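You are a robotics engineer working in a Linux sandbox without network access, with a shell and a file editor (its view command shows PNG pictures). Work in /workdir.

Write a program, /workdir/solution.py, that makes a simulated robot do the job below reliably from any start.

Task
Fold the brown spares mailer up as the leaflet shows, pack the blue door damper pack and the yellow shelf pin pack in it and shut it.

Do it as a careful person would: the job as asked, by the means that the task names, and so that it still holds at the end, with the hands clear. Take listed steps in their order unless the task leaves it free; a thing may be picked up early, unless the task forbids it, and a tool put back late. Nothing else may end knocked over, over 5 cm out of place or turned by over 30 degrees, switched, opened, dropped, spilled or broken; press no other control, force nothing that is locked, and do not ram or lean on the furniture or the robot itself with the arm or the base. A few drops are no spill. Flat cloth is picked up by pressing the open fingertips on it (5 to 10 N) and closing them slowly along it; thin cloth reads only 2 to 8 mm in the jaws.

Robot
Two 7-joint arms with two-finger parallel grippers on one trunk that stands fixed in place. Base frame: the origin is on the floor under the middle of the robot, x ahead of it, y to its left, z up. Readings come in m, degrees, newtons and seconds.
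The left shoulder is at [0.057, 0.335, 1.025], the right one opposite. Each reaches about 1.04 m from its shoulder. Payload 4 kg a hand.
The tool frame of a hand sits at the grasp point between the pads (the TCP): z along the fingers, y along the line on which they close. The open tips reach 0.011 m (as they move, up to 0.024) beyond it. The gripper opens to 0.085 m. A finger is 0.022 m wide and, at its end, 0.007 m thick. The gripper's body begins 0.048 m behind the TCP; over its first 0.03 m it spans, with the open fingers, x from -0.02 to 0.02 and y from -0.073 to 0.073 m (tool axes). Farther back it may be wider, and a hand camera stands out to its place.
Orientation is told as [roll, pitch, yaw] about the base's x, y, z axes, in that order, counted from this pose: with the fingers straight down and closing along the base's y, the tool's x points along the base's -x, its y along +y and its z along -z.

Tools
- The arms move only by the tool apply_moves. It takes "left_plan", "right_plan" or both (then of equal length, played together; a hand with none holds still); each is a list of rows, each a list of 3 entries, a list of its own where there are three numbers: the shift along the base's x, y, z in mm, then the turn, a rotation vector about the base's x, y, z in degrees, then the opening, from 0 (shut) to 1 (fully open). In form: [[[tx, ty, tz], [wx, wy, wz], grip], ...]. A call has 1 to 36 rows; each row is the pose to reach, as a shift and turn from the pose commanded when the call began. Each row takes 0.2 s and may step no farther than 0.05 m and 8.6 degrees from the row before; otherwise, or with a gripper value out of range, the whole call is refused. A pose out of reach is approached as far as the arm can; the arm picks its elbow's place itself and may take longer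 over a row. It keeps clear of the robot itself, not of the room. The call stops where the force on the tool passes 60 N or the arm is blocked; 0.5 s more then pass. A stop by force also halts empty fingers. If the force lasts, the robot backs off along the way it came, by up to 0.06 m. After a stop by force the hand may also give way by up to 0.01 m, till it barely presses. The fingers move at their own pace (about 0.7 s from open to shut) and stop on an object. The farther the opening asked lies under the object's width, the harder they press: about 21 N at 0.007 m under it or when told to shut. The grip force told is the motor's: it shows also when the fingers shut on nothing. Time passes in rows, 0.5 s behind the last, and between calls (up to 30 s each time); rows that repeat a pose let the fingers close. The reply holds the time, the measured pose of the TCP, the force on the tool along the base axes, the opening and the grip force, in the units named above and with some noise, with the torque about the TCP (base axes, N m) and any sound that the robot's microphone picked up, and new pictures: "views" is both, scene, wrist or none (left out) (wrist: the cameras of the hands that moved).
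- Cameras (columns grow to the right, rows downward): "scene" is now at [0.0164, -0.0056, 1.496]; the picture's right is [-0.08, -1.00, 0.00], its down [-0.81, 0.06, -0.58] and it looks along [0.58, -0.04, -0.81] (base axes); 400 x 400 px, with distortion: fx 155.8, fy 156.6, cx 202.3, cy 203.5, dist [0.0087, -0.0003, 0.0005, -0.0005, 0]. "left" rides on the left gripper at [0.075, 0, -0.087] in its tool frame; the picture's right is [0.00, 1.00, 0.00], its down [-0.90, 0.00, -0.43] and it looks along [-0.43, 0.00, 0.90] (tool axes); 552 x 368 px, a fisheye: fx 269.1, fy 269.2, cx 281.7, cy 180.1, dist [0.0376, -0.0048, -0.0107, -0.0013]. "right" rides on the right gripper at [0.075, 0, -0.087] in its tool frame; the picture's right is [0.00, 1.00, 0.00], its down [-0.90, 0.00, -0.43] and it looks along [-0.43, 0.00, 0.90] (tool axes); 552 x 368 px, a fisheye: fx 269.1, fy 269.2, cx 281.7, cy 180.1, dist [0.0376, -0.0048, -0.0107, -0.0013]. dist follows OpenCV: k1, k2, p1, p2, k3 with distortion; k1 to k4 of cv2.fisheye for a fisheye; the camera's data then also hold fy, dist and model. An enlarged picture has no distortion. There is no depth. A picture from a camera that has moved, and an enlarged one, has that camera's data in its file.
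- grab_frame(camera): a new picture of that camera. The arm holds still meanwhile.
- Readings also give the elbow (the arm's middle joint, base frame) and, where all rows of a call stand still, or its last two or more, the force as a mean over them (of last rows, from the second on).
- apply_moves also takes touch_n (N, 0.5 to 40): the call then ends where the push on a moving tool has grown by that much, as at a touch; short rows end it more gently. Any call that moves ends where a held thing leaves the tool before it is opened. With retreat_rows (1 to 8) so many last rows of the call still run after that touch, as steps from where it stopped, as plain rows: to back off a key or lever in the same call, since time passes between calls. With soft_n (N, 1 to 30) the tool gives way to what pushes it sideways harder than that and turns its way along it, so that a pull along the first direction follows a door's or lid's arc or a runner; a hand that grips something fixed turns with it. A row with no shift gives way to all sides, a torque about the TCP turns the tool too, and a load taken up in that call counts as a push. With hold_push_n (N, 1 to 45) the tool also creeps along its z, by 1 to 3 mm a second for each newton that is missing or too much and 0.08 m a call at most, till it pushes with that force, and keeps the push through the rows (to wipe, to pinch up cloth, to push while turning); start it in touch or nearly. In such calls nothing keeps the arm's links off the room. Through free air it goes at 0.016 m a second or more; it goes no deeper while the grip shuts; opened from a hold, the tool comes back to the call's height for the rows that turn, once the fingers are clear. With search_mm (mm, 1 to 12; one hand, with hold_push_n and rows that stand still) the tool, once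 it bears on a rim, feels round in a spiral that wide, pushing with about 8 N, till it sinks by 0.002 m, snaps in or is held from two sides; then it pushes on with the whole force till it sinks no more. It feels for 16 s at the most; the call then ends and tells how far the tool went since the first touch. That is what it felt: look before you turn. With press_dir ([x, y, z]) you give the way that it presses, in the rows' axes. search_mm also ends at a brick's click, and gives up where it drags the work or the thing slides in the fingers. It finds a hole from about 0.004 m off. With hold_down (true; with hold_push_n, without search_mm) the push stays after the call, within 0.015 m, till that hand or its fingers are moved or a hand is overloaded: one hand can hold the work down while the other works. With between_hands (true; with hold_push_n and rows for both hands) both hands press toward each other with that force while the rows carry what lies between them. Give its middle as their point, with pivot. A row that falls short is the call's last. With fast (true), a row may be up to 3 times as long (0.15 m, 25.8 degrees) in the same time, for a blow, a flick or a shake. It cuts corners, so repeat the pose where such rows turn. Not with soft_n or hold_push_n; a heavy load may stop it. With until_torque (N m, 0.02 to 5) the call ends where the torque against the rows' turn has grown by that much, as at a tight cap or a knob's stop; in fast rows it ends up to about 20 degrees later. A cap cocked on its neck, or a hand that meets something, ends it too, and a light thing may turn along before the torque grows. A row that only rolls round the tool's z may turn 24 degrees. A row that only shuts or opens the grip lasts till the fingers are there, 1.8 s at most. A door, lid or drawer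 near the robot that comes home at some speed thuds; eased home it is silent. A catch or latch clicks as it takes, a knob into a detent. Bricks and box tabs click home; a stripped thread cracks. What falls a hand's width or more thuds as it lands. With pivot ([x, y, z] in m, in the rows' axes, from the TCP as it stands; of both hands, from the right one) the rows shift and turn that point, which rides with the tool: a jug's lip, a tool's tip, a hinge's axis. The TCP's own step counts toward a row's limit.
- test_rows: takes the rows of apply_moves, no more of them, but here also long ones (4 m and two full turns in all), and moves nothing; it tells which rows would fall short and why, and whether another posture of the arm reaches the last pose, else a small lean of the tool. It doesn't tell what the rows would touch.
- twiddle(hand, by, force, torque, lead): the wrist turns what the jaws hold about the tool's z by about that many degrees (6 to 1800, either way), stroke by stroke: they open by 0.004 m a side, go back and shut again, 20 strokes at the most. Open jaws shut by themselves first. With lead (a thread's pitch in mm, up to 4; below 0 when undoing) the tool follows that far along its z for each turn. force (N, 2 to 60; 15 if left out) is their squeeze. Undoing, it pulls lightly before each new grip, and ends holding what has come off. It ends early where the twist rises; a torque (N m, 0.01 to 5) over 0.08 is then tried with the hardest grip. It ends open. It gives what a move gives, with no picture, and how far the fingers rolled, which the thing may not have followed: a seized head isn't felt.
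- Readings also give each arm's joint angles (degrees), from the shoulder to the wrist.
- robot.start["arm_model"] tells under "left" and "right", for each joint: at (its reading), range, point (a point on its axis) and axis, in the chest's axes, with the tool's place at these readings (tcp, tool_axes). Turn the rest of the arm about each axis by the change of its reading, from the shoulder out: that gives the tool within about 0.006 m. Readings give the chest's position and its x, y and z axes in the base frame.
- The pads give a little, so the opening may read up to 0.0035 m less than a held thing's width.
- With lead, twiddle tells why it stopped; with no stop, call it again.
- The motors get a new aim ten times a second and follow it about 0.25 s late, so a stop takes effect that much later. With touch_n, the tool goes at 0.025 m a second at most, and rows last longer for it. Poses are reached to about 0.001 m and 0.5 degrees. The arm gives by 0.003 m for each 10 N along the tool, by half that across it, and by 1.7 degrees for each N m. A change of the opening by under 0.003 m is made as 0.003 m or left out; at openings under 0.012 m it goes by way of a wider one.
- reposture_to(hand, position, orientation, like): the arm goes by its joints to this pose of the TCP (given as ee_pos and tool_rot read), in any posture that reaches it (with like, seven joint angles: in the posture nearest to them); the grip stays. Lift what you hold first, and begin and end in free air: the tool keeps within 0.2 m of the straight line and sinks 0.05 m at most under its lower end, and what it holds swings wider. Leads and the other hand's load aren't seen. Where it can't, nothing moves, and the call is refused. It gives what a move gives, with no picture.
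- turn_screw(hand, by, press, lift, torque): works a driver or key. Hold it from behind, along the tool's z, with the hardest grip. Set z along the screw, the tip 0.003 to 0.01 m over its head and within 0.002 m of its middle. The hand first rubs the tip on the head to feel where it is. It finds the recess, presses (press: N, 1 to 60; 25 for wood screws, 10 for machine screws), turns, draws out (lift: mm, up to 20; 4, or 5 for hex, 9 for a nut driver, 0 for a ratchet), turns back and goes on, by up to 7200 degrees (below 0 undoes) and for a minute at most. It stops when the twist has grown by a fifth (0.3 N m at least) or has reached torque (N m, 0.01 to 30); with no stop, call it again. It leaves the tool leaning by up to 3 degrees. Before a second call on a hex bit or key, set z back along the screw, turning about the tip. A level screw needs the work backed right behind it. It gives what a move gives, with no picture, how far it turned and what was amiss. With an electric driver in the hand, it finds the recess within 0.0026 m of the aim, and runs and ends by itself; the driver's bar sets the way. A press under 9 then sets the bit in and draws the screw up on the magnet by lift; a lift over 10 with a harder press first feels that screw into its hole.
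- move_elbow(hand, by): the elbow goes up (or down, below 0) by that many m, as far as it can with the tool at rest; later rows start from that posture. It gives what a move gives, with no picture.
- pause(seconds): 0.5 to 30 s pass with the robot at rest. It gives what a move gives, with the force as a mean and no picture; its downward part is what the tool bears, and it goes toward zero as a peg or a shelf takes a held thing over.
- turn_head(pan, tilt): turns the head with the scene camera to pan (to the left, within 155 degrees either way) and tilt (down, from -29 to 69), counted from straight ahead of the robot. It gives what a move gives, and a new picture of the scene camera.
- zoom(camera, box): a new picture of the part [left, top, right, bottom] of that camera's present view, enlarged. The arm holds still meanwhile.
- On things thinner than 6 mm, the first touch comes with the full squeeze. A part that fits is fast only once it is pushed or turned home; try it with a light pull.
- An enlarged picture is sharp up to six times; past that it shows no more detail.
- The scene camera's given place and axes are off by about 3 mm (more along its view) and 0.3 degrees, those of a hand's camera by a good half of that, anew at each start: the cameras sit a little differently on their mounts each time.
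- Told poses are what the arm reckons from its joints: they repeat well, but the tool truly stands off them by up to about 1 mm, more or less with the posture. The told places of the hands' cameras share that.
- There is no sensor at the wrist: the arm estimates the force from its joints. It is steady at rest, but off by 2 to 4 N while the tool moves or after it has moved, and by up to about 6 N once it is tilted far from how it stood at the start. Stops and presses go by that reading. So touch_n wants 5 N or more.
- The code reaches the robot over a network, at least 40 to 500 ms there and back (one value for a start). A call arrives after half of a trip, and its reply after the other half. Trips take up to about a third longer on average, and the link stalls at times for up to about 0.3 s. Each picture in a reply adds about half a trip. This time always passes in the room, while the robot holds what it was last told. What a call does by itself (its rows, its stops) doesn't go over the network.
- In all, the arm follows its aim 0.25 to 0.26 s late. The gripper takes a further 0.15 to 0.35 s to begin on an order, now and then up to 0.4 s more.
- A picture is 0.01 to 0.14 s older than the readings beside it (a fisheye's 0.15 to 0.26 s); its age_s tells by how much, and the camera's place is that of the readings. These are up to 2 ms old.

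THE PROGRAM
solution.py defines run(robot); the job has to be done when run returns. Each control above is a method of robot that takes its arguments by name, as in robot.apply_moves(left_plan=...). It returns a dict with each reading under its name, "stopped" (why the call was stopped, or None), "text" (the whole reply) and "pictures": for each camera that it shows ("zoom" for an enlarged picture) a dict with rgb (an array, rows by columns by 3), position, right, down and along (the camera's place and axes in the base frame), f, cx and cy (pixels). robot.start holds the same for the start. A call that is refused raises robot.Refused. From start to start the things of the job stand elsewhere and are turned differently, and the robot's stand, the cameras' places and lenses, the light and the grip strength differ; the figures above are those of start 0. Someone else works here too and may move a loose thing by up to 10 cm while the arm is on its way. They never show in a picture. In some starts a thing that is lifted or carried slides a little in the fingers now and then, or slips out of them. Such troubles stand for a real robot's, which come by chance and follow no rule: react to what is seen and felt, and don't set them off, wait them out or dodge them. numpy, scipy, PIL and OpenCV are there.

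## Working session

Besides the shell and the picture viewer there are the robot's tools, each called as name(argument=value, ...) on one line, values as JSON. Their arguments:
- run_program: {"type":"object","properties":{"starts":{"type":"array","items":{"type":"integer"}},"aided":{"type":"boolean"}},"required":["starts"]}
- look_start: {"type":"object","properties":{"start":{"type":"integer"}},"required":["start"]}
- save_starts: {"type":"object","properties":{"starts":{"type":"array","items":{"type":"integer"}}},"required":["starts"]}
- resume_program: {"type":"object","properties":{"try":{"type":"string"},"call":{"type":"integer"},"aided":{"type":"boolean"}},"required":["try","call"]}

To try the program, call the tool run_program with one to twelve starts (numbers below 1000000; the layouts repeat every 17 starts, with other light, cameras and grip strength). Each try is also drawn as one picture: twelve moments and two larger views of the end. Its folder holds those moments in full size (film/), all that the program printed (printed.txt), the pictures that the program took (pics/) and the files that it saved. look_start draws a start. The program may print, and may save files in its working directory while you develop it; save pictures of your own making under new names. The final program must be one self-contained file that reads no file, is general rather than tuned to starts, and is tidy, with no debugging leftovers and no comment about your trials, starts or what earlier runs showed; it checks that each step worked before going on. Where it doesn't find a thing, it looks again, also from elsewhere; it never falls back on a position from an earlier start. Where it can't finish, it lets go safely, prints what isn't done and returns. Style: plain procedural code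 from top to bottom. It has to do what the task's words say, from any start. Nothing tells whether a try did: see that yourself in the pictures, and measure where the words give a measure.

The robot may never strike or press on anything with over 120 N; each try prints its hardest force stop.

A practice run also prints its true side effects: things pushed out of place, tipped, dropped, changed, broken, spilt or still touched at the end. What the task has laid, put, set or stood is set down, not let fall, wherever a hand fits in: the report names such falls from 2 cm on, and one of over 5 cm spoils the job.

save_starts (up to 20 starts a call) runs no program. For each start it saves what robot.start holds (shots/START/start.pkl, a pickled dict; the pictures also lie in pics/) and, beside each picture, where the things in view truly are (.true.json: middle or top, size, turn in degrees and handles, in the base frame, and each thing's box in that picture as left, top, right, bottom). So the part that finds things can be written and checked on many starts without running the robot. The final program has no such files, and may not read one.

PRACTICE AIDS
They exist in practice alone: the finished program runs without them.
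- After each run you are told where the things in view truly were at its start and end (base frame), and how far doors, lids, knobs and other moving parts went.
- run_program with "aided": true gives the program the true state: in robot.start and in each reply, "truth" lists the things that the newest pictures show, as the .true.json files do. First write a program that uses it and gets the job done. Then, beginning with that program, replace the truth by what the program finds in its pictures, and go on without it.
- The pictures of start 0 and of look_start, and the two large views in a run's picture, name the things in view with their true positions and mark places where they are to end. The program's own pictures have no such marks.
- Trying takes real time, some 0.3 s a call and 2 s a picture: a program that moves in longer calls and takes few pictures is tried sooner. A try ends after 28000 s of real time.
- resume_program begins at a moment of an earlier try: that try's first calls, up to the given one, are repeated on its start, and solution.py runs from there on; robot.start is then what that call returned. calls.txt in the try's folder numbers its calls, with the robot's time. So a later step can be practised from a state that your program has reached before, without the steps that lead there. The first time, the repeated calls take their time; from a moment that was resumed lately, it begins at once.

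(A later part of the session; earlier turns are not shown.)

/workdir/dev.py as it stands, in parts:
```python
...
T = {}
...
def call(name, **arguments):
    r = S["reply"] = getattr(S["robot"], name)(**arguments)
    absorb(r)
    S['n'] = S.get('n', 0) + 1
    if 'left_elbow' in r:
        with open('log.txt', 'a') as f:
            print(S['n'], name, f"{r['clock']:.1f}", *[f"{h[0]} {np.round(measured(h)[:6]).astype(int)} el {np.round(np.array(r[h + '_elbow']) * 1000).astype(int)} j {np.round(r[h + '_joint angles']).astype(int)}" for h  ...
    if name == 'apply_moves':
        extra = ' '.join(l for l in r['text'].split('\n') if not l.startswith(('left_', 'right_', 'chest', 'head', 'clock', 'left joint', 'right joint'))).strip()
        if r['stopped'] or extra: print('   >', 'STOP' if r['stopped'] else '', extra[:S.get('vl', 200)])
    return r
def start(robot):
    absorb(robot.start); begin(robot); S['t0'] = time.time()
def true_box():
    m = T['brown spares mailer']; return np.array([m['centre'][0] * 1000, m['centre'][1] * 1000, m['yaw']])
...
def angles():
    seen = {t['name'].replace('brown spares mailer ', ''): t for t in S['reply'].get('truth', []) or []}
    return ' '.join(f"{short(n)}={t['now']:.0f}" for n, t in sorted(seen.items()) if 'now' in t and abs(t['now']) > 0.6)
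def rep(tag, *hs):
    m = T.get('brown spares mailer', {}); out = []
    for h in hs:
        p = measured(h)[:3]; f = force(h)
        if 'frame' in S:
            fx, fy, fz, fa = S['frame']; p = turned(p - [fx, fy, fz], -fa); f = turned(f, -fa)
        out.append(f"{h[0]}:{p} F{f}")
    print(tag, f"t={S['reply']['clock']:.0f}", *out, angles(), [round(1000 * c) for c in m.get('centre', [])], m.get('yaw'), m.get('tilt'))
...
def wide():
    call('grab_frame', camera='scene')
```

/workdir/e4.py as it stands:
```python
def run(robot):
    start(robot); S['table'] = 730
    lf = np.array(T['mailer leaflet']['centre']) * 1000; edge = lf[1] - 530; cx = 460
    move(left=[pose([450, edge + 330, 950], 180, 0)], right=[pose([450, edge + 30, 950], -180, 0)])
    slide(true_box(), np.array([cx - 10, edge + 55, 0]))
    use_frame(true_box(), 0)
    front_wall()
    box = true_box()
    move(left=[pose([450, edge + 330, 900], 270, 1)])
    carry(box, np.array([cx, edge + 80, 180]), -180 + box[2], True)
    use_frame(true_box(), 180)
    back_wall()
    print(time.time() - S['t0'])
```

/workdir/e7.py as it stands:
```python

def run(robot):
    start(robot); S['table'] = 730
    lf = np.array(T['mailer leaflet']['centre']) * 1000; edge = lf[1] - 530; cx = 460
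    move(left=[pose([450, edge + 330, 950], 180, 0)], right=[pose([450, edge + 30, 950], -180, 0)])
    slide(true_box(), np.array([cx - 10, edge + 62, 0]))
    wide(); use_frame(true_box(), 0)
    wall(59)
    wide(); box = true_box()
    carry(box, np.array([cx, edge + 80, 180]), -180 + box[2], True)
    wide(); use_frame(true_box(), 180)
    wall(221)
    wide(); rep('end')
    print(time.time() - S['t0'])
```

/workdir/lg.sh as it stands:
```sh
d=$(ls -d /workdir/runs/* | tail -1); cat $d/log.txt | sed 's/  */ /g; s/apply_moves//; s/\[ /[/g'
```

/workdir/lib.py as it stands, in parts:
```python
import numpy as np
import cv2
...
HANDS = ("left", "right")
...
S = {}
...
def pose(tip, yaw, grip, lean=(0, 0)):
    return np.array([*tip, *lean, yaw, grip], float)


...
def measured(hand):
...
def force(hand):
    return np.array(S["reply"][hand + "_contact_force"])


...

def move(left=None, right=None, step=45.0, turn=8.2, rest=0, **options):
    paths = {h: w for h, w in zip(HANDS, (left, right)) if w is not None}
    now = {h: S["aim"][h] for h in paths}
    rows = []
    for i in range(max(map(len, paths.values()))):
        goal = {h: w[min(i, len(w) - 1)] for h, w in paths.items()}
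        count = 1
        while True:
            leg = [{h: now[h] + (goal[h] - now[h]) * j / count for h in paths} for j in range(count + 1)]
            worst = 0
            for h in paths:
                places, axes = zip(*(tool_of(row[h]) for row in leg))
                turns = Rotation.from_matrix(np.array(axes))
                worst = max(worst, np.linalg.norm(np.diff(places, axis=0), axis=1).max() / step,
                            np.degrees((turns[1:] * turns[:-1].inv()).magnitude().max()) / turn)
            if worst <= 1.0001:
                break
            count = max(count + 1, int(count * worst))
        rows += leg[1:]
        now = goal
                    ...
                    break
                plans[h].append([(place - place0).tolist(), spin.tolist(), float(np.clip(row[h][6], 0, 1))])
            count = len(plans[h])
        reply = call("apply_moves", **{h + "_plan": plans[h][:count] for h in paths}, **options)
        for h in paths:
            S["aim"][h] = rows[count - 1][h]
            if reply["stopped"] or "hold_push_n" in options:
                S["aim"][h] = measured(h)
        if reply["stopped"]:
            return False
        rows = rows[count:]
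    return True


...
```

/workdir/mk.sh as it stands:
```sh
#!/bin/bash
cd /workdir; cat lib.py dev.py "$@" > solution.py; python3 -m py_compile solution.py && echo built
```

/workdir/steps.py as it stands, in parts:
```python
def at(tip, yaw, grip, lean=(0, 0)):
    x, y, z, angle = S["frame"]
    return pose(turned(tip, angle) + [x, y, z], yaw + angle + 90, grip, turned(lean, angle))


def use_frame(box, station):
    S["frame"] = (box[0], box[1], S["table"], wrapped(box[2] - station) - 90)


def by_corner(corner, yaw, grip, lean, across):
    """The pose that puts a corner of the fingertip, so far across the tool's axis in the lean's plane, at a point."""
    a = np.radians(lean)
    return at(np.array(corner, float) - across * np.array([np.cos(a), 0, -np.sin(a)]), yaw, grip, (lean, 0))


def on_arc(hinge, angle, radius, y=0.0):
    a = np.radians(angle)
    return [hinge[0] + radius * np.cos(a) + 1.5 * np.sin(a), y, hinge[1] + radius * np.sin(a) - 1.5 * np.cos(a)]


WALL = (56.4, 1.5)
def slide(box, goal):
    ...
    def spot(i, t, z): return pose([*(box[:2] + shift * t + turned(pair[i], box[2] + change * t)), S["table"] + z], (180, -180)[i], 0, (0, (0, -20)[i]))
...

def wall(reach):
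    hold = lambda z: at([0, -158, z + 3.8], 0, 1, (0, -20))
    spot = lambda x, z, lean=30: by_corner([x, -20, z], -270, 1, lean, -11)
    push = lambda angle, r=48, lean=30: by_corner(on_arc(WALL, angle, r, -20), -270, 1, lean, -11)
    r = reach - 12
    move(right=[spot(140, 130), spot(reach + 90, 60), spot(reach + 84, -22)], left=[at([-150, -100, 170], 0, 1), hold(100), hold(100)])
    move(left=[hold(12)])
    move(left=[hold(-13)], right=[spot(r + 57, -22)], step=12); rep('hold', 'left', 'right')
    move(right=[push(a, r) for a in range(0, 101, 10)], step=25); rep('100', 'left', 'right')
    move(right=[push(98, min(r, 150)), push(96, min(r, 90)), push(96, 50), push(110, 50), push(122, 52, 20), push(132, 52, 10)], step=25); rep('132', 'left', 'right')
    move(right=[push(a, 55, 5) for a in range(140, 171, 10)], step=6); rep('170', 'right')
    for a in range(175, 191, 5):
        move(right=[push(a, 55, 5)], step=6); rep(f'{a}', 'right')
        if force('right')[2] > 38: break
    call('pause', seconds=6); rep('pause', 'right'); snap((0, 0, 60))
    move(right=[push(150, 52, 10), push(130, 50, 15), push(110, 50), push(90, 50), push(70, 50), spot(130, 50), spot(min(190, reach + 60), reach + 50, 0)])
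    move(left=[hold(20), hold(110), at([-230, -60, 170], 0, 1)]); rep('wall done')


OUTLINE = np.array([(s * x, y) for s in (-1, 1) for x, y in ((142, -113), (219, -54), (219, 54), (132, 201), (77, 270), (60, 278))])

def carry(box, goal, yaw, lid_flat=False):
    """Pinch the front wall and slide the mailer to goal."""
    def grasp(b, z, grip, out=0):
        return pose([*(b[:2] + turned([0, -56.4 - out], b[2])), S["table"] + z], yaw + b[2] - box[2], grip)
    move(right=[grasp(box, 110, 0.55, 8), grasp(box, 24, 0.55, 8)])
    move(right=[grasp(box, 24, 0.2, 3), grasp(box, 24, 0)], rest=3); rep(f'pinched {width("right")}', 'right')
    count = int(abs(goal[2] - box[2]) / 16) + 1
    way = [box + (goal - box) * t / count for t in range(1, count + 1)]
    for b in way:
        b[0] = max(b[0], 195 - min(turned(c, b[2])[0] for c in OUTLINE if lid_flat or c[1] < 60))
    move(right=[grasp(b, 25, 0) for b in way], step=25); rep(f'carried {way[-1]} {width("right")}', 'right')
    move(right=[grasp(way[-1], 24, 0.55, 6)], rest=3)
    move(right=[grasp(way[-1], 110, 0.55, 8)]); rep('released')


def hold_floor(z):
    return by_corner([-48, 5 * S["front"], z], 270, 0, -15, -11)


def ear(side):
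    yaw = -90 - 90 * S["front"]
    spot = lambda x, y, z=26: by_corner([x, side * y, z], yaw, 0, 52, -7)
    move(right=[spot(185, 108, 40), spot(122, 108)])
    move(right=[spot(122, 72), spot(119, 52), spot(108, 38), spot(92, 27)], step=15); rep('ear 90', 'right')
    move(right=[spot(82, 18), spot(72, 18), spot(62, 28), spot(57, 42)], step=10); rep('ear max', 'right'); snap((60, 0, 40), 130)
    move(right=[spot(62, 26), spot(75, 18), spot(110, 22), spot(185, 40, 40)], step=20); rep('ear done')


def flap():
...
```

```bash
cd /workdir && cut -c1-260 runs/020*/printed.txt | head -40; ./lg.sh | head -34
```

```text
press ((0, 200), (0, -35)) t=10 l:[504.2 139.9 732.5] F[-0.8  2.8 10.8] r:[507.7 -94.8 733.8] F[-2.2  0.9  6. ]  [507, -60, 731] 1.0 0
moved [ 450. -135.    0.] t=13 l:[453.6  66.2 732.4] F[ 2.5  2.8 10.8] r:[ 451.7 -168.   733.8] F[1.2 1.5 5.7]  [464, -123, 732] 2.0 0
up t=14  [463, -123, 732] 2.0 0
hold t=25 l:[   0.6 -157.3    5.5] F[-6.5 -1.4 29.6] r:[113.1 -20.7 -27.5] F[-0.6 -1.4  2. ]  [463, -123, 732] 2.0 0
100 t=28 l:[   1.1 -155.2    5.2] F[-3.8  1.3 27.8] r:[ 62.4 -18.8  42.8] F[ 3.5 -0.6 -0.5] FW=84 LIW=4 LOW=1 LWT=3 [465, -111, 752] 5.0 8
132 t=31 l:[   1.1 -155.2    5.2] F[-3.8  1.3 27.7] r:[ 34.8 -19.5  40.3] F[3.  1.2 1. ] FW=122 [466, -111, 732] 6.0 0
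170 t=34 r:[ 18.8 -22.4  26.3] F[13.2 -7.9 33.8] FW=146 LFE=-14 RFE=-14 [466, -111, 731] 6.0 0
175 t=35 r:[ 16.9 -21.9  23.5] F[12.9 -8.1 37.8] FW=150 LFE=-27 RFE=-27 [466, -111, 731] 6.0 0
180 t=36 r:[ 14.8 -21.5  19.5] F[ 9.5 -7.2 38.7] FW=155 LFE=-42 RFE=-42 [466, -111, 731] 6.0 0
pause t=43 r:[ 12.7 -21.   14.5] F[ 4.9 -3.6 30.9] FW=163 LFE=-78 RFE=-78 [466, -111, 731] 6.0 0
   > STOP stopped in row 3 (right hand): the held thing left the tool; the commanded pose is now the measured one
wall done t=48 FW=101 LFE=-44 RFE=-44 [465, -100, 732] 3.0 0
   > STOP stops so far: 1, the hardest at 74 N stopped in row 14 (right hand): the force on the tool passed its limit at 74 N (the readings are from after the stop); the commanded pose is now the measured one
   >  stops so far: 1, the hardest at 74 N
pinched 0.0 t=54 r:[34.1  5.2 25.4] F[ 0.8 -0.3  5.7] FW=153 LFE=-49 RFE=-49 [466, -139, 731] 2.0 0
   >  stops so far: 1, the hardest at 74 N
   >  stops so far: 1, the hardest at 74 N
carried [ 460. -117.  180.] 0.0 t=61 r:[-61.8   0.1  24.3] F[-0.9  0.3  0.9] FW=144 LFE=-44 RFE=-44 [432, -34, 731] 17.0 0
   >  stops so far: 1, the hardest at 74 N
   >  stops so far: 1, the hardest at 74 N
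released t=64 FW=97 LFE=-44 RFE=-44 [428, 3, 732] 17.0 0
   >  left hand out of reach, approached as far as the arm can: row 7 (row 7: the arm would meet the other arm; short by 0.004 m and 2.0 degrees) stops so far: 1, the hardest at 74 N
   > STOP left hand out of reach, approached as far as the arm can: row 2 (row 2: the arm would meet the other arm; short by 0.006 m and 4.0 degrees) right hand out of reach, approached as far as the arm can: r
   > STOP the left upper arm leant on something, up to 53 N hardest press of base, trunk or arm so far: 40 N stops so far: 3, the hardest at 74 N stopped in row 7 (left hand): the arm was blocked; the commanded
   > STOP the left forearm leant on something, up to 34 N hardest press of base, trunk or arm so far: 40 N stops so far: 4, the hardest at 74 N stopped in row 3 (left hand): the arm was blocked (forearm on some
hold t=75 l:[ 59.7 -97.8 137.6] F[ 1.  -0.  -0.6] r:[-19.6 -27.4 115.1] F[ 0.3 -0.4  0.1] FW=96 LFE=-44 RFE=-44 [428, 3, 732] 17.0 0
   > STOP the left forearm leant on something, up to 39 N hardest press of base, trunk or arm so far: 40 N stops so far: 5, the hardest at 74 N stopped in row 7 (left hand): the arm was blocked (forearm on some
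100 t=77 l:[ 131.9 -114.5  135.8] F[ 0.6 -0.2  2.4] r:[ 86.2 -27.4  80.1] F[ 3.4 -1.1  1.8] FW=96 RFE=-44 [428, 3, 732] 17.0 0
   >  right hand out of reach, approached as far as the arm can: row 10 (row 10: the arm would meet the other arm; short by 0.008 m and 0.0 degrees) the left forearm leant on something, up to 35 N hardest p
132 t=80 l:[ 133.5 -118.3  132.9] F[  2.7 -11.4  -3. ] r:[ 57.3 -18.5  47. ] F[-1.1  9.7  5.4] FW=96 RFE=-44 [428, 3, 732] 17.0 0
   >  right hand out of reach, approached as far as the arm can: row 1 (row 1: the arm would meet the other arm; short by 0.004 m and 2.0 degrees) the left forearm leant on something, up to 31 N hardest pre
170 t=82 r:[ 57.1 -18.5  45.8] F[-1.6 11.1  5. ] FW=96 RFE=-44 [428, 3, 732] 17.0 0
   >  the left forearm leant on something, up to 29 N hardest press of base, trunk or arm so far: 40 N stops so far: 5, the hardest at 74 N
175 t=84 r:[ 56.9 -18.1  41.5] F[-1.   9.9  5.7] FW=96 RFE=-44 [428, 3, 732] 17.0 0
   >  right hand out of reach, approached as far as the arm can: row 1 (row 1: the arm would meet the other arm; short by 0.005 m and 0.0 degrees) the left forearm leant on something, up to 28 N hardest pre
180 t=85 r:[ 56.8 -18.1  41.6] F[-1.  10.   5.8] FW=96 RFE=-44 [428, 3, 732] 17.0 0
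   >  right hand out of reach, approached as far as the arm can: row 1 (row 1: the arm would meet the other arm; short by 0.005 m and 0.0 degrees) the left forearm leant on something, up to 28 N hardest pre
185 t=86 r:[ 56.8 -18.1  41.6] F[-1.1 10.   5.8] FW=96 RFE=-44 [428, 3, 732] 17.0 0
   >  the left forearm leant on something, up to 28 N hardest press of base, trunk or arm so far: 40 N stops so far: 5, the hardest at 74 N
190 t=88 r:[ 57.5 -18.   36.7] F[-1.   9.1  4.6] FW=96 RFE=-44 [428, 3, 732] 17.0 0bash: ./lg.sh: Permission denied
```

View /workdir/runs/020_start16/film.png

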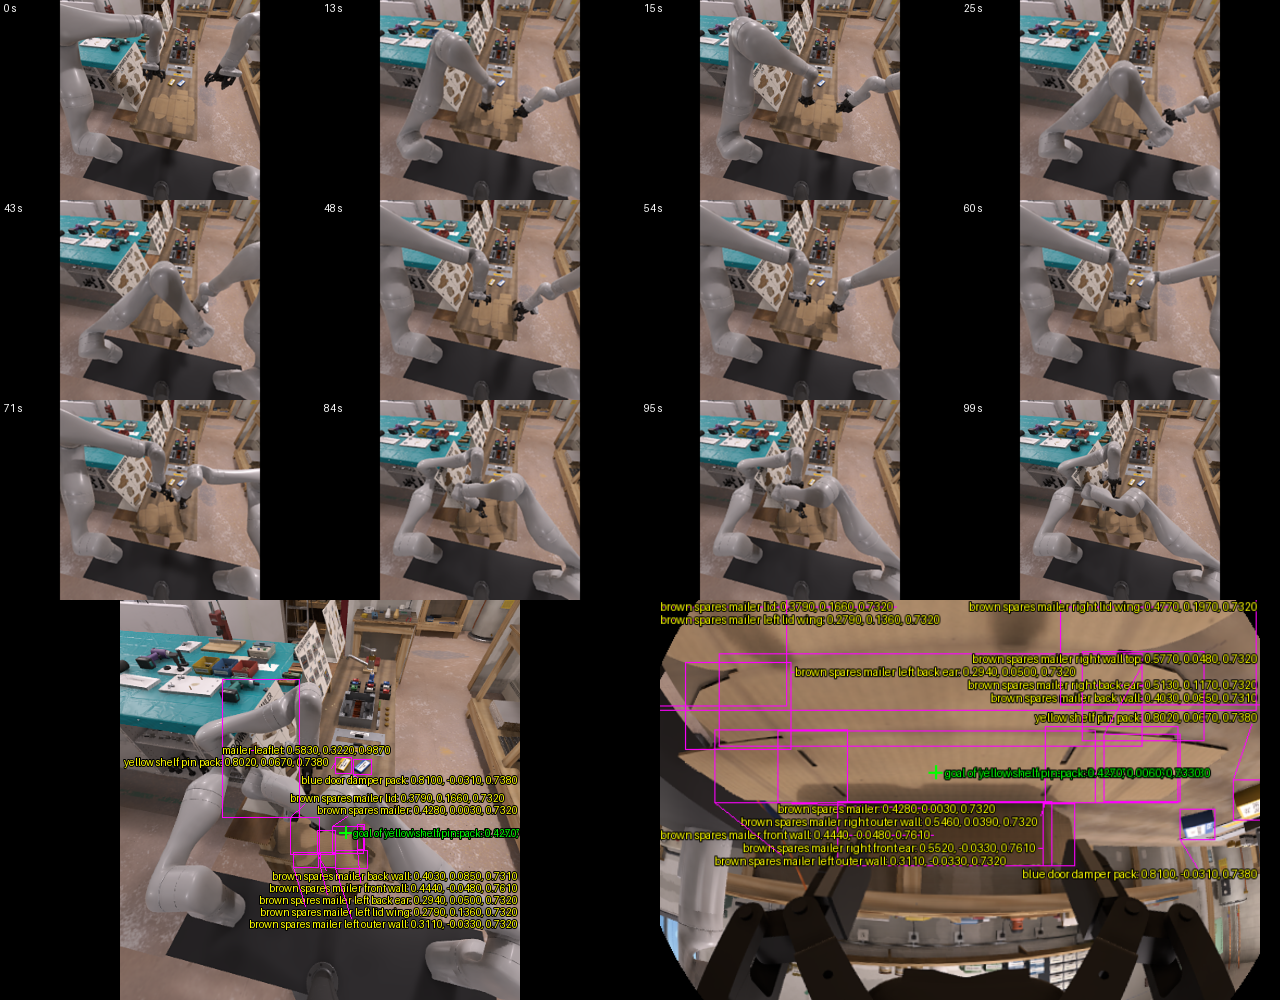

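```bash
cd /workdir && chmod +x lg.sh && python3 - <<'EOF'
s=open('lib.py').read()
s=s.replace('''        if reply["stopped"]:
            return False
        rows = rows[count:]
''','''        if reply["stopped"] and "left the tool" in reply["stopped"] and not careful:
            count = int(re.search(r"in row (\\d+)", reply["text"]).group(1))
            rest_of_way = rows[count - 1:]
            return move(**{h: [row[h] for row in rest_of_way] for h in paths}, step=step, turn=turn, **options)
        if reply["stopped"]:
            if careful or "touch_n" in options:
                return False
            raise Trouble(reply["stopped"])
        rows = rows[count:]
''').replace('rest=0, **options','rest=0, careful=False, **options').replace('import numpy as np','import re\n\nimport numpy as np').replace('S = {}\n','S = {}\n\n\nclass Trouble(Exception):\n    pass\n')
open('lib.py','w').write(s)
s=open('dev.py').read()
s=s.replace('''    r = S["reply"] = getattr(S["robot"], name)(**arguments)
''','''    r = getattr(S["robot"], name)(**arguments)
    if 'clock' in r: S["reply"] = r
    S['last'] = r
''').replace("S['reply'].get('truth', [])","S.get('last', S['reply']).get('truth', [])")
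open('dev.py','w').write(s)
s=open('steps.py').read()
a=s.index('def wall'); b=s.index('OUTLINE =')
s=s[:a]+'''def spot(x, z, lean=30): return by_corner([x, -20, z], -270, 1, lean, -11)
def push(angle, r=48, lean=30): return by_corner(on_arc(WALL, angle, r, -20), -270, 1, lean, -11)
def hold_flap(z): return at([0, -158, z + 3.8], 0, 1, (0, -20))


def press_over():
    move(right=[push(110, 50), push(122, 52, 20), push(132, 52, 10)], step=25); rep('132', 'left', 'right')
    move(right=[push(a, 55, 5) for a in range(140, 171, 10)], step=6); rep('170', 'right')
    for a in range(175, 191, 5):
        move(right=[push(a, 55, 5)], step=6); rep(f'{a}', 'right')
        if force('right')[2] > 40: break
    call('pause', seconds=6); rep('pause', 'right')
    move(right=[push(150, 52, 10), push(130, 50, 15), push(110, 50), push(90, 50), push(70, 50), spot(130, 50)]); rep('back', 'left', 'right')


def front_wall():
    hold = lambda z, x=-15: by_corner([x, -20, z], 270, 1, -15, -11)
    move(left=[hold(80), hold(12)], right=[spot(150, 80), spot(135, -18)])
    move(left=[hold(-11)], right=[spot(105, -18)], step=6); rep('hold', 'left', 'right')
    move(right=[push(a) for a in range(0, 106, 15)], step=25); rep('105', 'left', 'right')
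    move(right=[push(a) for a in (85, 65, 45, 30)], step=25); rep('30', 'left', 'right')
    move(left=[hold(20), hold(60, -40), at([-60, -120, 60], 0, 1, (0, -20)), hold_flap(40), hold_flap(12)])
    move(left=[hold_flap(-13)], step=12); rep('hold', 'left', 'right')
    move(right=[push(a, 50) for a in range(45, 101, 15)], step=25); rep('90', 'left', 'right')
    press_over()
    move(right=[spot(130, 120, 0)], left=[hold_flap(20), hold_flap(110), at([-230, -60, 170], 0, 1)]); rep('wall done')


def back_wall():
    move(right=[spot(200, 110), spot(310, 60), spot(305, -28)], left=[at([-150, -100, 170], 0, 1), hold_flap(100), hold_flap(100)])
    move(left=[hold_flap(12)])
    move(left=[hold_flap(-13)], right=[spot(264, -28)], step=12); rep('hold', 'left', 'right')
    move(right=[push(a, 207) for a in range(0, 101, 10)] + [push(98, 150), push(96, 90), push(96, 50)], step=25); rep('96', 'left', 'right')
    press_over()
    move(right=[spot(190, 260, 0)], left=[hold_flap(20), hold_flap(110), at([-230, -60, 170], 0, 1)]); rep('wall done')


'''+s[b:]
s=s.replace("grasp(box, 110, 0.55, 8), grasp(box, 24, 0.55, 8)","grasp(box, 110, 0.55, 0), grasp(box, 24, 0.55, 0)").replace("move(right=[grasp(box, 24, 0.2, 3), grasp(box, 24, 0)], rest=3)","move(right=[grasp(box, 24, 0)], rest=4)").replace("grasp(way[-1], 24, 0.55, 6)","grasp(way[-1], 24, 0.55, 0)").replace("grasp(way[-1], 110, 0.55, 8)","grasp(way[-1], 110, 0.55, 0)")
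open('steps.py','w').write(s)
s=open('e7.py').read()
s=s.replace('wall(59)','front_wall()').replace('wall(221)','back_wall()')
s=s.replace("    wide(); rep('end')\n","""    wide(); box = true_box()
    carry(box, np.array([480, edge + 150, 90]) - [0, 0, 360 * (box[2] < 0)], box[2] % 360 - 360 - 180 + 180 - 180)
    wide(); rep('end')
""")
open('e7.py','w').write(s)
EOF
sed -n 265,282p runs/017*/solution.py; sh lg.sh | head -5; cat runs/017*/log.txt | sed 's/  */ /g' | sed -n 28,42p
```

```text
        move(right=[jaws(*k)], step=10, turn=5, rest=1); rep(f'roll {k} {width("right"):.1f}', 'right'); snap((60, 0, 40), 130)
    move(right=[jaws(70, 24, 30, 0)], rest=2)
    move(right=[jaws(70, 110, 30, 0)]); rep('flap done'); snap((60, 0, 40), 130)

def run(robot):
    start(robot); S['table'] = 730; edge = -197; wide()
    use_frame(true_box(), 180)
    back_wall()
    box = true_box(); box[2] %= 360
    move(right=[pose([box[0], box[1] + 30, 990], -180, 0.55)])
    carry(box, np.array([480, edge + 150, 90]), box[2] - 360)
    use_frame(true_box(), 90); S['front'] = 1
    move(right=[at([200, 60, 120], -180, 0, (20, 0))], left=[at([-160, 0, 170], 270, 0)])
    move(left=[hold_floor(110), hold_floor(12)], right=[at([220, 60, 60], -180, 0, (52, 0))])
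    move(left=[hold_floor(-9)], step=6); rep('hold', 'left')
    print(time.time() - S['t0'])
1  4.7 l [456 136 967 0 0 164] el [209 281 1415] j [20 22 -8 92 3 66 -13] r [455 -171 970 0 0 -164] el [204 -308 1420] j [11 20 -15 95 6 66 -11]
2  6.5 l [450 133 950 0 0 180] el [202 274 1417] j [23 21 -4 94 2 65 -28] r [450 -167 950 0 0 -180] el [202 -301 1420] j [14 20 -12 96 4 64 -27]
3  8.8 l [504 140 744 0 0 180] el [334 229 1327] j [21 44 -3 99 3 37 -26] r [508 -95 744 0 -20 -180] el [367 -327 1312] j [2 47 -21 102 -9 27 -7]
4  10.4 l [504 140 733 0 0 180] el [340 226 1321] j [21 45 -2 99 3 36 -26] r [508 -95 734 0 -20 -180] el [373 -326 1306] j [2 48 -20 103 -9 26 -7]
5  12.9 l [454 66 732 0 0 180] el [309 173 1325] j [33 44 -1 101 2 34 -36] r [452 -168 734 0 -20 -180] el [349 -390 1325] j [-11 45 -25 116 -8 19 1]
```

```bash
cd /workdir && cat > e7.py <<'EOF'

def run(robot):
    start(robot); S['table'] = 730
    lf = np.array(T['mailer leaflet']['centre']) * 1000; edge = lf[1] - 530; cx = 460
    move(left=[pose([450, edge + 330, 950], 180, 0)], right=[pose([450, edge + 30, 950], -180, 0)])
    slide(true_box(), np.array([cx - 10, edge + 62, 0]))
    wide(); use_frame(true_box(), 0)
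    front_wall()
    wide(); box = true_box()
    carry(box, np.array([cx, edge + 80, 180]), -180 + box[2], True)
    wide(); use_frame(true_box(), 180)
    back_wall()
    wide(); box = true_box(); box[2] %= 360
    move(right=[pose([box[0], box[1] + 56, 990], -180, 0.55)])
    carry(box, np.array([480, edge + 150, 90]), box[2] - 360)
    wide(); rep('end')
    print(time.time() - S['t0'])
EOF
./mk.sh steps.py e7.py
```

```text
built
```

run_program(starts=[16], aided=true)

```text
start 16: the program ran to its end; ended at 137 s after 55 calls; force stops 0; side effects: none; picture: runs/021_start16/film.png
truly, at the start (base frame, m): brown spares mailer middle [0.507, -0.06, 0.731], turned 1.0 degrees; blue door damper pack middle [0.81, -0.031, 0.738], turned -29.0 degrees; brown spares mailer inside top [0.507, -0.056, 0.733], turned 1.0 degrees; yellow shelf pin pack middle [0.802, 0.067, 0.738], turned -17.0 degrees; mailer leaflet middle [0.55, 0.333, 0.987], turned 0.0 degrees; brown spares mailer tuck flap middle [0.502, 0.191, 0.731], turned to -0.0 degrees (shut 90.0, open 0.0); brown spares mailer lid middle [0.504, 0.111, 0.731], turned to -0.0 degrees (shut 90.0, open 0.0); brown spares mailer right lid wing middle [0.607, 0.114, 0.731], turned to 0.0 degrees (shut 90.0, open 0.0); brown spares mailer left lid wing middle [0.4, 0.109, 0.731], turned to 0.0 degrees (shut 90.0, open 0.0); brown spares mailer back wall middle [0.505, 0.027, 0.731], turned to -0.0 degrees (shut 90.0, open 0.0); brown spares mailer front wall middle [0.509, -0.145, 0.731], turned to 0.0 degrees (shut 90.0, open 0.0); brown spares mailer right back ear middle [0.62, 0.027, 0.731], turned to 0.0 degrees (shut 90.0, open 0.0); brown spares mailer left back ear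 middle [0.391, 0.023, 0.731], turned to 0.0 degrees (shut 90.0, open 0.0); brown spares mailer left front ear middle [0.394, -0.147, 0.731], turned to -0.0 degrees (shut 90.0, open 0.0); brown spares mailer right front ear middle [0.624, -0.142, 0.731], turned to -0.0 degrees (shut 90.0, open 0.0); brown spares mailer left outer wall middle [0.384, -0.062, 0.731], turned to -0.0 degrees (shut 90.0, open 0.0)
truly, at the end (base frame, m): brown spares mailer middle [0.445, -0.026, 0.732], turned -153.0 degrees; blue door damper pack middle [0.81, -0.031, 0.738], turned -29.0 degrees; brown spares mailer inside top [0.447, -0.03, 0.733], turned -153.0 degrees; yellow shelf pin pack middle [0.802, 0.067, 0.738], turned -17.0 degrees; brown spares mailer left lid wing middle [0.597, -0.094, 0.82], turned to 0.1 degrees (shut 90.0, open 0.0); brown spares mailer lid middle [0.504, -0.141, 0.819], turned to 0.9 degrees (shut 90.0, open 0.0); brown spares mailer tuck flap middle [0.527, -0.186, 0.882], turned to 1.1 degrees (shut 90.0, open 0.0); brown spares mailer left back ear middle [0.582, -0.04, 0.753], turned to 0.1 degrees (shut 90.0, open 0.0); brown spares mailer back wall middle [0.48, -0.093, 0.754], turned to 50.0 degrees (shut 90.0, open 0.0); brown spares mailer front wall middle [0.42, 0.024, 0.761], turned to 90.0 degrees (shut 90.0, open 0.0); brown spares mailer left front ear middle [0.508, 0.089, 0.76], turned to -44.6 degrees (shut 90.0, open 0.0); brown spares mailer left outer wall middle [0.555, 0.03, 0.732], turned to 0.0 degrees (shut 90.0, open 0.0); brown spares mailer right lid wing middle [0.412, -0.188, 0.82], turned to 0.1 degrees (shut 90.0, open 0.0); brown spares mailer left wall top middle [0.584, 0.045, 0.732], turned to -0.3 degrees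 (shut 90.0, open 0.0); brown spares mailer right front ear middle [0.316, -0.009, 0.76], turned to -44.7 degrees (shut 90.0, open 0.0); brown spares mailer left inner wall middle [0.613, 0.059, 0.732], turned to 0.3 degrees (shut 90.0, open 0.0)
truly, parts that move: brown spares mailer tuck flap turns from 90 (shut) to 0 (open) degrees: -0 at the start, -0 to 1.1 on the way, 1.1 at the end; brown spares mailer lid turns from 90 (shut) to 0 (open) degrees: -0 at the start, -0 to 5.2 on the way, 0.9 at the end; brown spares mailer right lid wing turns from 90 (shut) to 0 (open) degrees: 0 at the start, 0 to 0.1 on the way, 0.1 at the end; brown spares mailer left lid wing turns from 90 (shut) to 0 (open) degrees: 0 at the start, 0 to 0.1 on the way, 0.1 at the end; brown spares mailer back wall turns from 90 (shut) to 0 (open) degrees: -0 at the start, -0.1 to 97.7 on the way, 50 at the end; brown spares mailer front wall turns from 90 (shut) to 0 (open) degrees: 0 at the start, 0 to 166.1 on the way, 90 at the end; brown spares mailer right back ear turns from 90 (shut) to 0 (open) degrees: 0 at the start, 0 to 4.2 on the way, 1.3 at the end; brown spares mailer left back ear turns from 90 (shut) to 0 (open) degrees: 0 at the start, 0 to 0.1 on the way, 0.1 at the end
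RFE=-79 [463, -121, 731] 2.0 0
   > STOP stopped in row 3 (right hand): the held thing left the tool; the commanded pose is now the measured one
back t=58 l:[   1.3 -157.7    6.2] F[-1.  -0.1  3.9] r:[139.7 -20.2  44.2] F[-1.  -1.8  0.5] FW=99 LFE=-45 RFE=-45 [463, -121, 732] 2.0 0
wall done t=61 FW=99 LFE=-45 RFE=-45 [463, -121, 732] 2.0 0
pinched 2.8 t=67 r:[54.5  0.4 23.8] F[-0.5  0.4 -1.4] FW=90 LFE=-45 RFE=-45 [464, -121, 732] 2.0 0
carried [ 460. -117.  180.] 2.8 t=74 r:[-62.7  -0.8  24.4] F[0.5 1.3 0.7] FW=90 LFE=-45 RFE=-45 [460, -117, 732] -180.0 0
released t=77 FW=90 LFE=-45 RFE=-45 [460, -117, 732] 180.0 0
hold t=90 l:[   1.2 -156.8    6.7] F[-0.6  0.   4. ] r:[273.4 -19.6 -33.8] F[-1.1 -1.7  1.3] FW=90 RFE=-45 [460, -117, 732] 180.0 0
96 t=98 l:[   0.8 -157.1    6.6] F[-1.1  0.   4.7] r:[ 62.5 -20.1  44.8] F[-0.4 -0.1  1.8] BW=81 FW=90 lid=1 RFE=-45 TF=1 [458, -99, 732] -175.0 1
132 t=100 l:[   0.8 -156.9    6.5] F[-1.8  0.6  3.9] r:[ 34.  -19.6  39.3] F[0.  0.1 0.6] BW=94 FW=90 lid=5 RFE=-45 TF=1 [454, -67, 732] -166.0 0
170 t=102 r:[ 13.8 -19.7  11.9] F[0.9 1.9 3.1] BW=98 FW=90 lid=3 RFE=-45 TF=1 [447, -32, 732] -155.0 0
175 t=103 r:[ 13.1 -19.9   7.4] F[1.3 1.8 2.2] BW=98 FW=90 lid=3 RBE=4 RFE=-45 TF=1 [446, -29, 731] -154.0 0
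180 t=104 r:[ 13.1 -19.4   2.7] F[1.6 2.3 0.4] BW=98 FW=90 lid=3 RBE=4 RFE=-45 [446, -28, 731] -154.0 0
185 t=105 r:[ 12.9 -18.9   0.8] F[2.2 0.7 8.7] BW=98 FW=90 lid=3 RBE=4 RFE=-45 [446, -27, 732] -154.0 0
190 t=106 r:[ 12.9 -18.9   0.7] F[ 2.8 -0.5 17.9] BW=97 FW=90 lid=3 RBE=4 RFE=-45 [446, -27, 732] -154.0 0
pause t=113 r:[ 12.9 -18.9   0.7] F[ 2.7 -0.5 18.1] BW=97 FW=90 lid=3 RBE=4 RFE=-45 [446, -27, 732] -153.0 0
back t=116 l:[   0.7 -157.1    6.1] F[-2.  0.  4.] r:[140.5 -19.1  44.8] F[-0.7 -2.2  2. ] BW=50 FW=90 lid=1 RBE=1 RFE=-45 TF=1 [446, -26, 732] -153.0 0
wall done t=120 BW=50 FW=90 LFE=-45 lid=1 RFE=-45 TF=1 [445, -26, 732] -153.0 0
   >  right hand out of reach, approached as far as the arm can: row 5 (row 5: the arm would meet the other arm; short by 0.015 m and 0.0 degrees)
pinched 0.0 t=129 r:[-140.   -33.6   84.8] F[-2.4 19.1  2.7] BW=50 FW=90 LFE=-45 lid=1 RBE=1 RFE=-45 [445, -26, 732] -153.0 0
carried [480. -47.  90.] 0.0 t=133 r:[-69.6  76.7  82.6] F[-0.5 -0.4  0.3] BW=50 FW=90 LFE=-45 lid=1 RBE=1 TF=1 [445, -26, 732] -153.0 0
released t=137 BW=50 FW=90 LFE=-45 lid=1 RFE=-45 TF=1 [445, -26, 732] -153.0 0
end t=137 BW=50 FW=90 LFE=-45 lid=1 RFE=-45 TF=1 [445, -26, 732] -153.0 0
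388.5869834423065
```

```bash
cd /workdir && python3 - <<'EOF'
s=open('lib.py').read()
a=s.index('        for h in paths:\n            S["aim"][h] = rows[count - 1][h]'); b=s.index('        rows = rows[count:]')
s=s[:a]+'''        before = dict(S["aim"])
        S["aim"].update(rows[count - 1])
        if reply["stopped"]:
            S["aim"] = {h: measured(h) for h in HANDS}
            if careful:
                return False
            if "left the tool" not in reply["stopped"]:
                raise Trouble(reply["stopped"])
            count = int(re.search(r"in row (\\d+)", reply["text"]).group(1))
            return move(**{h: [row.get(h, before[h]) for row in rows[count - 1:]] for h in HANDS}, step=step, turn=turn)
'''+s[b:]
open('lib.py','w').write(s)
EOF
cut -c1-200 runs/021*/printed.txt | head -18; cat runs/021*/calls.txt | cut -c1-100 | sed -n 20,40p; sh lg.sh | sed -n 24,34p
```

```text
press ((0, 200), (0, -35)) t=10 l:[504.2 139.9 732.5] F[-0.8  2.8 10.8] r:[507.7 -94.8 733.8] F[-2.2  0.9  6. ]  [507, -60, 731] 1.0 0
moved [ 450. -135.    0.] t=13 l:[453.6  66.2 732.4] F[ 2.5  2.8 10.8] r:[ 451.7 -168.   733.8] F[1.2 1.5 5.7]  [464, -123, 732] 2.0 0
up t=14  [463, -123, 732] 2.0 0
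hold t=21 l:[ -3.9 -19.2   5. ] F[-7.3 -3.1 22.3] r:[114.6 -20.  -23.1] F[0.5 0.5 0.1]  [463, -123, 731] 2.0 0
105 t=23 l:[ -3.9 -19.2   5. ] F[-7.  -2.9 22.4] r:[ 56.  -20.2  43.4] F[ 2.8 -3.1 -0.7] FW=104 [463, -123, 731] 2.0 0
30 t=25 l:[ -3.8 -19.2   5. ] F[-7.3 -2.9 22.7] r:[107.9 -20.5  18.6] F[-1.6 -1.8  0.4] FW=51 [463, -123, 731] 2.0 0
hold t=36 l:[   0.8 -157.9    5.5] F[-6.9 -2.7 28.9] r:[107.7 -20.6  18.8] F[-1.2 -2.1  0.8] FW=51 [463, -123, 732] 2.0 0
90 t=38 l:[   0.9 -157.7    5.4] F[-6.5 -2.4 28.6] r:[ 68.  -19.9  46.5] F[ 2.2 -2.   0.5] FW=89 [463, -123, 733] 2.0 0
132 t=40 l:[   1.1 -157.4    5.4] F[-5.3 -1.8 27.4] r:[ 33.5 -20.5  39.9] F[2.6 1.4 1.7] FW=130 [463, -122, 732] 2.0 0
170 t=42 r:[ 21.5 -19.8  29. ] F[17.8 -9.7 39.3] FW=148 LFE=-20 RFE=-20 [463, -121, 731] 2.0 0
175 t=43 r:[ 18.1 -19.8  23. ] F[15.3 -7.7 34.6] FW=155 LFE=-36 RFE=-36 [463, -121, 731] 2.0 0
180 t=44 r:[ 15.6 -19.7  17.1] F[ 9.7 -6.4 29.2] FW=162 LFE=-70 RFE=-70 [463, -121, 731] 2.0 0
185 t=46 r:[ 14.8 -19.5  14.6] F[10.2 -8.1 38.4] FW=165 LFE=-79 RFE=-79 [463, -121, 731] 2.0 0
190 t=47 r:[ 14.5 -18.7  13.2] F[ 9.  -9.4 43.6] FW=166 LFE=-79 RFE=-79 [463, -121, 731] 2.0 0
pause t=54 r:[ 14.6 -17.9  12.7] F[ 9.9 -8.6 47.9] FW=166 LFE=-79 RFE=-79 [463, -121, 731] 2.0 0
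   > STOP stopped in row 3 (right hand): the held thing left the tool; the commanded pose is now the measured one
back t=58 l:[   1.3 -157.7    6.2] F[-1.  -0.1  3.9] r:[139.7 -20.2  44.2] F[-1.  -1.8  0.5] FW=99 LFE=-45 RFE=-45 [463, -121, 732] 2.0 0
wall done t=61 FW=99 LFE=-45 RFE=-45 [463, -121, 732] 2.0 0
20 45.6 s apply_moves
21 46.6 s apply_moves
22 53.5 s pause
23 55.6 s apply_moves
24 57.6 s apply_moves
25 61.0 s apply_moves
26 61.3 s grab_frame
27 65.0 s apply_moves
28 66.8 s apply_moves
29 72.2 s apply_moves
30 73.6 s apply_moves
31 75.2 s apply_moves
32 76.7 s apply_moves
33 77.1 s grab_frame
34 82.9 s apply_moves
35 87.6 s apply_moves
36 88.8 s apply_moves
37 90.5 s apply_moves
38 97.6 s apply_moves
39 99.5 s apply_moves
40 101.9 s apply_moves
25  61.0 l [396 104 915 0 0 3] el [259 338 1395] j [0 29 -49 104 25 59 119] r [448 -264 850 0 0 -268] el [234 -258 1401] j [24 26 20 113 -13 43 -84]
27  65.0 l [396 104 914 0 0 3] el [260 336 1395] j [0 29 -48 104 25 59 119] r [465 -177 763 0 0 -178] el [316 -252 1349] j [18 40 -3 108 4 32 -22]
28  66.8 l [396 104 914 0 0 3] el [260 336 1395] j [0 29 -48 104 25 59 119] r [465 -177 758 0 0 -178] el [313 -253 1352] j [18 39 -3 108 4 33 -22]
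29  72.2 l [396 104 914 0 0 3] el [260 336 1395] j [0 29 -48 104 25 59 119] r [475 -63 755 0 0 -15] el [393 -298 1280] j [7 53 -45 95 46 52 95]
30  73.6 l [396 104 914 0 0 3] el [260 336 1395] j [0 29 -48 104 25 59 119] r [460 -60 754 0 0 0] el [396 -304 1277] j [6 54 -48 97 49 52 106]
31  75.2 l [396 104 914 0 0 3] el [260 336 1395] j [0 29 -48 104 25 59 119] r [460 -61 750 0 0 0] el [398 -303 1275] j [6 54 -47 98 50 52 105]
32  76.7 l [396 104 914 0 0 3] el [260 336 1395] j [0 29 -48 104 25 59 119] r [460 -61 840 0 0 0] el [364 -323 1316] j [3 47 -54 94 42 61 111]
34  82.9 l [374 60 915 0 0 1] el [267 309 1391] j [8 30 -48 102 26 60 113] r [447 -224 832 0 -19 -167] el [262 -404 1387] j [-18 31 -26 114 -10 37 18]
35  87.6 l [303 -118 848 -20 0 1] el [223 120 1351] j [54 40 -31 98 50 55 68] r [440 -429 692 0 -30 -270] el [338 -535 1265] j [-36 55 -1 103 -34 45 -26]
36  88.8 l [303 -119 761 -20 0 1] el [232 71 1308] j [58 48 -25 101 59 45 58] r [440 -432 696 0 -30 -270] el [337 -535 1266] j [-36 55 -1 103 -34 45 -26]
37  90.5 l [303 -118 737 -20 0 1] el [234 57 1294] j [59 50 -23 102 62 43 55] r [440 -390 696 0 -30 -270] el [344 -518 1272] j [-32 54 -3 108 -37 40 -27]
```

```bash
cd /workdir && sed -i 's/spot(185, 108, 40), spot(122, 108)/spot(185, 113, 40), spot(120, 113)/' steps.py && cat > e8.py <<'EOF'

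def run(robot):
    start(robot); S['table'] = 730; edge = -197
    wide(); use_frame(true_box(), 180)
    back_wall()
    wide(); box = true_box(); box[2] %= 360
    move(right=[pose([box[0], box[1] + 56, 990], -180, 0.55)])
    carry(box, np.array([480, edge + 150, 90]), box[2] - 360)
    wide(); use_frame(true_box(), 90); S['front'] = 1
    move(right=[at([200, 60, 120], -180, 0, (20, 0))], left=[at([-160, 0, 170], 270, 0)])
    move(left=[hold_floor(110), hold_floor(12)], right=[at([220, 60, 60], -180, 0, (52, 0))])
    move(left=[hold_floor(-9)], step=6); rep('hold', 'left')
    ear(1); ear(-1)
    flap()
    print(time.time() - S['t0'])
EOF
./mk.sh steps.py e8.py
```

```text
built
```

resume_program(try="021_start16", call=33, aided=true)

```text
start 16: the program ran to its end; ended at 196 s after 56 calls; force stops 0; side effects: spares box is still touched; picture: runs/022_start16/film.png
truly, at the start (base frame, m): brown spares mailer middle [0.507, -0.06, 0.731], turned 1.0 degrees; blue door damper pack middle [0.81, -0.031, 0.738], turned -29.0 degrees; brown spares mailer inside top [0.507, -0.056, 0.733], turned 1.0 degrees; yellow shelf pin pack middle [0.802, 0.067, 0.738], turned -17.0 degrees; mailer leaflet middle [0.55, 0.333, 0.987], turned 0.0 degrees; brown spares mailer tuck flap middle [0.502, 0.191, 0.731], turned to -0.0 degrees (shut 90.0, open 0.0); brown spares mailer lid middle [0.504, 0.111, 0.731], turned to -0.0 degrees (shut 90.0, open 0.0); brown spares mailer right lid wing middle [0.607, 0.114, 0.731], turned to 0.0 degrees (shut 90.0, open 0.0); brown spares mailer left lid wing middle [0.4, 0.109, 0.731], turned to 0.0 degrees (shut 90.0, open 0.0); brown spares mailer back wall middle [0.505, 0.027, 0.731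], turned to -0.0 degrees (shut 90.0, open 0.0); brown spares mailer front wall middle [0.509, -0.145, 0.731], turned to 0.0 degrees (shut 90.0, open 0.0); brown spares mailer right back ear middle [0.62, 0.027, 0.731], turned to 0.0 degrees (shut 90.0, open 0.0); brown spares mailer left back ear middle [0.391, 0.023, 0.731], turned to 0.0 degrees (shut 90.0, open 0.0); brown spares mailer left front ear middle [0.394, -0.147, 0.731], turned to -0.0 degrees (shut 90.0, open 0.0); brown spares mailer right front ear middle [0.624, -0.142, 0.731], turned to -0.0 degrees (shut 90.0, open 0.0); brown spares mailer left outer wall middle [0.384, -0.062, 0.731], turned to -0.0 degrees (shut 90.0, open 0.0)
truly, at the end (base frame, m): brown spares mailer middle [0.511, -0.037, 0.731], turned 126.0 degrees; blue door damper pack middle [0.81, -0.031, 0.738], turned -29.0 degrees; brown spares mailer inside top [0.507, -0.039, 0.733], turned 126.0 degrees; yellow shelf pin pack middle [0.802, 0.067, 0.738], turned -17.0 degrees; brown spares mailer left lid wing middle [0.539, -0.144, 0.845], turned to -1.1 degrees (shut 90.0, open 0.0); brown spares mailer front wall middle [0.56, -0.001, 0.76], turned to 81.9 degrees (shut 90.0, open 0.0); brown spares mailer back wall middle [0.468, -0.068, 0.761], turned to 97.7 degrees (shut 90.0, open 0.0); brown spares mailer lid middle [0.479, -0.06, 0.844], turned to 1.8 degrees (shut 90.0, open 0.0); brown spares mailer right outer wall middle [0.438, 0.062, 0.732], turned to 0.1 degrees (shut 90.0, open 0.0); brown spares mailer right front ear middle [0.51, 0.096, 0.757], turned to -44.6 degrees (shut 90.0, open 0.0); brown spares mailer tuck flap middle [0.49, -0.052, 0.924], turned to 0.8 degrees (shut 90.0, open 0.0); brown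 spares mailer right back ear middle [0.391, 0.01, 0.762], turned to -42.4 degrees (shut 90.0, open 0.0); brown spares mailer right lid wing middle [0.418, 0.023, 0.845], turned to -1.0 degrees (shut 90.0, open 0.0); brown spares mailer right wall top middle [0.419, 0.089, 0.732], turned to -0.3 degrees (shut 90.0, open 0.0); brown spares mailer left back ear middle [0.537, -0.16, 0.759], turned to 4.4 degrees (shut 90.0, open 0.0); brown spares mailer left front ear middle [0.592, -0.088, 0.763], turned to 91.4 degrees (shut 90.0, open 0.0)
truly, parts that move: brown spares mailer tuck flap turns from 90 (shut) to 0 (open) degrees: -0 at the start, -0 to 1.1 on the way, 0.8 at the end; brown spares mailer lid turns from 90 (shut) to 0 (open) degrees: -0 at the start, -15.9 to 12.5 on the way, 1.8 at the end; brown spares mailer right lid wing turns from 90 (shut) to 0 (open) degrees: 0 at the start, -1 to 0.1 on the way, -1 at the end; brown spares mailer left lid wing turns from 90 (shut) to 0 (open) degrees: 0 at the start, -3.2 to 4.1 on the way, -1.1 at the end; brown spares mailer back wall turns from 90 (shut) to 0 (open) degrees: -0 at the start, -0.1 to 162.3 on the way, 97.7 at the end; brown spares mailer front wall turns from 90 (shut) to 0 (open) degrees: 0 at the start, 0 to 166.1 on the way, 81.9 at the end; brown spares mailer right back ear turns from 90 (shut) to 0 (open) degrees: 0 at the start, -78 to 0.2 on the way, -42.4 at the end; brown spares mailer left back ear turns from 90 (shut) to 0 (open) degrees: 0 at the start, -78 to 4.8 on the way, 4.4 at the end
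0 0
carried [480. -47.  90.] 2.8 t=129 r:[-70.1  76.4  24.6] F[-1.8 -0.4 -0.5] BW=95 FW=90 LBE=-42 LFE=-45 lid=-3 RBE=-43 RFE=-45 TF=1 [480, -46, 732] 90.0 0
released t=132 BW=95 FW=90 LBE=-42 LFE=-45 lid=-3 RBE=-43 RFE=-45 TF=1 [480, -46, 731] 90.0 0
hold t=146 l:[-37.    5.    4.8] F[-5.5 -4.7 22.4] BW=94 FW=90 LFE=-45 lid=-3 RBE=-42 RFE=-45 [475, -54, 731] 93.0 0
ear 90 t=151 r:[97.7 26.6 20.4] F[ 0.5 -2.7  0.9] BW=94 FW=90 LBE=-42 LFE=97 RBE=-42 RFE=-45 [475, -55, 731] 93.0 0
ear max t=154 r:[62.1 42.  20.7] F[ 0.7 -3.7  1.8] BW=94 FW=82 LBE=-42 LFE=172 lid=-3 RBE=-42 RFE=-45 [476, -55, 731] 94.0 0
ear done t=157 BW=94 FW=82 LFE=92 lid=-3 RBE=-42 RFE=-45 [476, -55, 731] 94.0 0
ear 90 t=163 r:[ 96.  -26.9  20.5] F[-0.1 -3.8  0.9] BW=95 FW=82 LBE=5 LFE=92 lid=-4 RBE=-42 RFE=-45 [496, -47, 731] 106.0 0
ear max t=165 r:[ 61.2 -41.5  20.4] F[-0.4 -2.6  0.9] BW=95 FW=82 LBE=4 LFE=92 lid=-5 RBE=-42 RFE=-45 [503, -46, 731] 111.0 0
ear done t=168 BW=95 FW=82 LBE=4 LFE=92 lid=-4 RBE=-42 RFE=-45 [503, -46, 731] 111.0 0
flap 45 t=173 l:[-39.7  13.4   4.9] F[-6.1  4.2 17.9] r:[193.2   0.4  50.4] F[-1.2 -2.2  0.4] BW=95 FW=82 LBE=4 lid=-4 RBE=-42 RFE=-45 [503, -46, 731] 111.0 0
flap 90 t=176 l:[-39.6  13.4   4.9] F[-5.5  4.5 17.8] r:[120.   -0.6  82. ] F[ 1.6 -4.   1. ] BW=95 FW=82 LBE=4 LLW=4 lid=-2 RBE=-42 RFE=-45 [503, -46, 731] 112.0 0
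roll (70, 98, 55, 45) 58.8 t=178 r:[90.1 -1.  78.6] F[ 3.3 -5.8  1.8] BW=94 FW=82 LBE=4 LFE=92 LLW=2 lid=2 RBE=-42 RFE=-45 [504, -46, 731] 113.0 0
roll (56, 80, 53, 37) 55.6 t=181 r:[78.2 -1.4 64.9] F[ 2.6 -5.3  2.9] BW=96 FW=82 LBE=4 LFE=91 LLW=1 RBE=-42 RFE=-45 [507, -44, 731] 117.0 0
roll (50, 62, 50, 23) 52.0 t=183 r:[74.8 -0.9 53.7] F[ 6.7 -5.7  2.9] BW=97 FW=82 LBE=4 LFE=91 LLW=1 lid=1 RBE=-42 RFE=-45 [510, -41, 731] 121.0 0
roll (55, 42, 42, 14) 42.0 t=185 r:[78.1 -1.2 42. ] F[ 9.  -9.1 11.6] BW=99 FW=82 LBE=4 LFE=91 LLW=1 RBE=-42 RFE=-45 [511, -40, 731] 123.0 0
roll (66, 28, 30, 4) 30.4 t=187 r:[83.4  6.7 37.9] F[11.4  1.5 19. ] BW=99 FW=82 LBE=4 LFE=91 lid=2 RBE=-42 RFE=-45 RLW=-1 [513, -36, 731] 126.0 0
roll (80, 24, 15, 0) 15.2 t=190 r:[89.7  9.6 34.4] F[ 8.9  6.1 15.4] BW=96 FW=82 LBE=4 LFE=91 lid=11 RBE=-42 RFE=-45 RLW=-1 [512, -36, 731] 126.0 0
roll (90, 24, 0, 0) 0.0 t=192 r:[90.8  9.8 32.9] F[ 6.2  6.8 13.3] BW=95 FW=82 LBE=4 LFE=91 LLW=-1 lid=12 RBE=-42 RFE=-45 RLW=-1 [512, -36, 731] 126.0 0
flap done t=195 BW=98 FW=82 LBE=4 LFE=91 LLW=-1 lid=2 RBE=-42 RFE=-45 RLW=-1 TF=1 [511, -37, 731] 126.0 0
332.2744309902191
```

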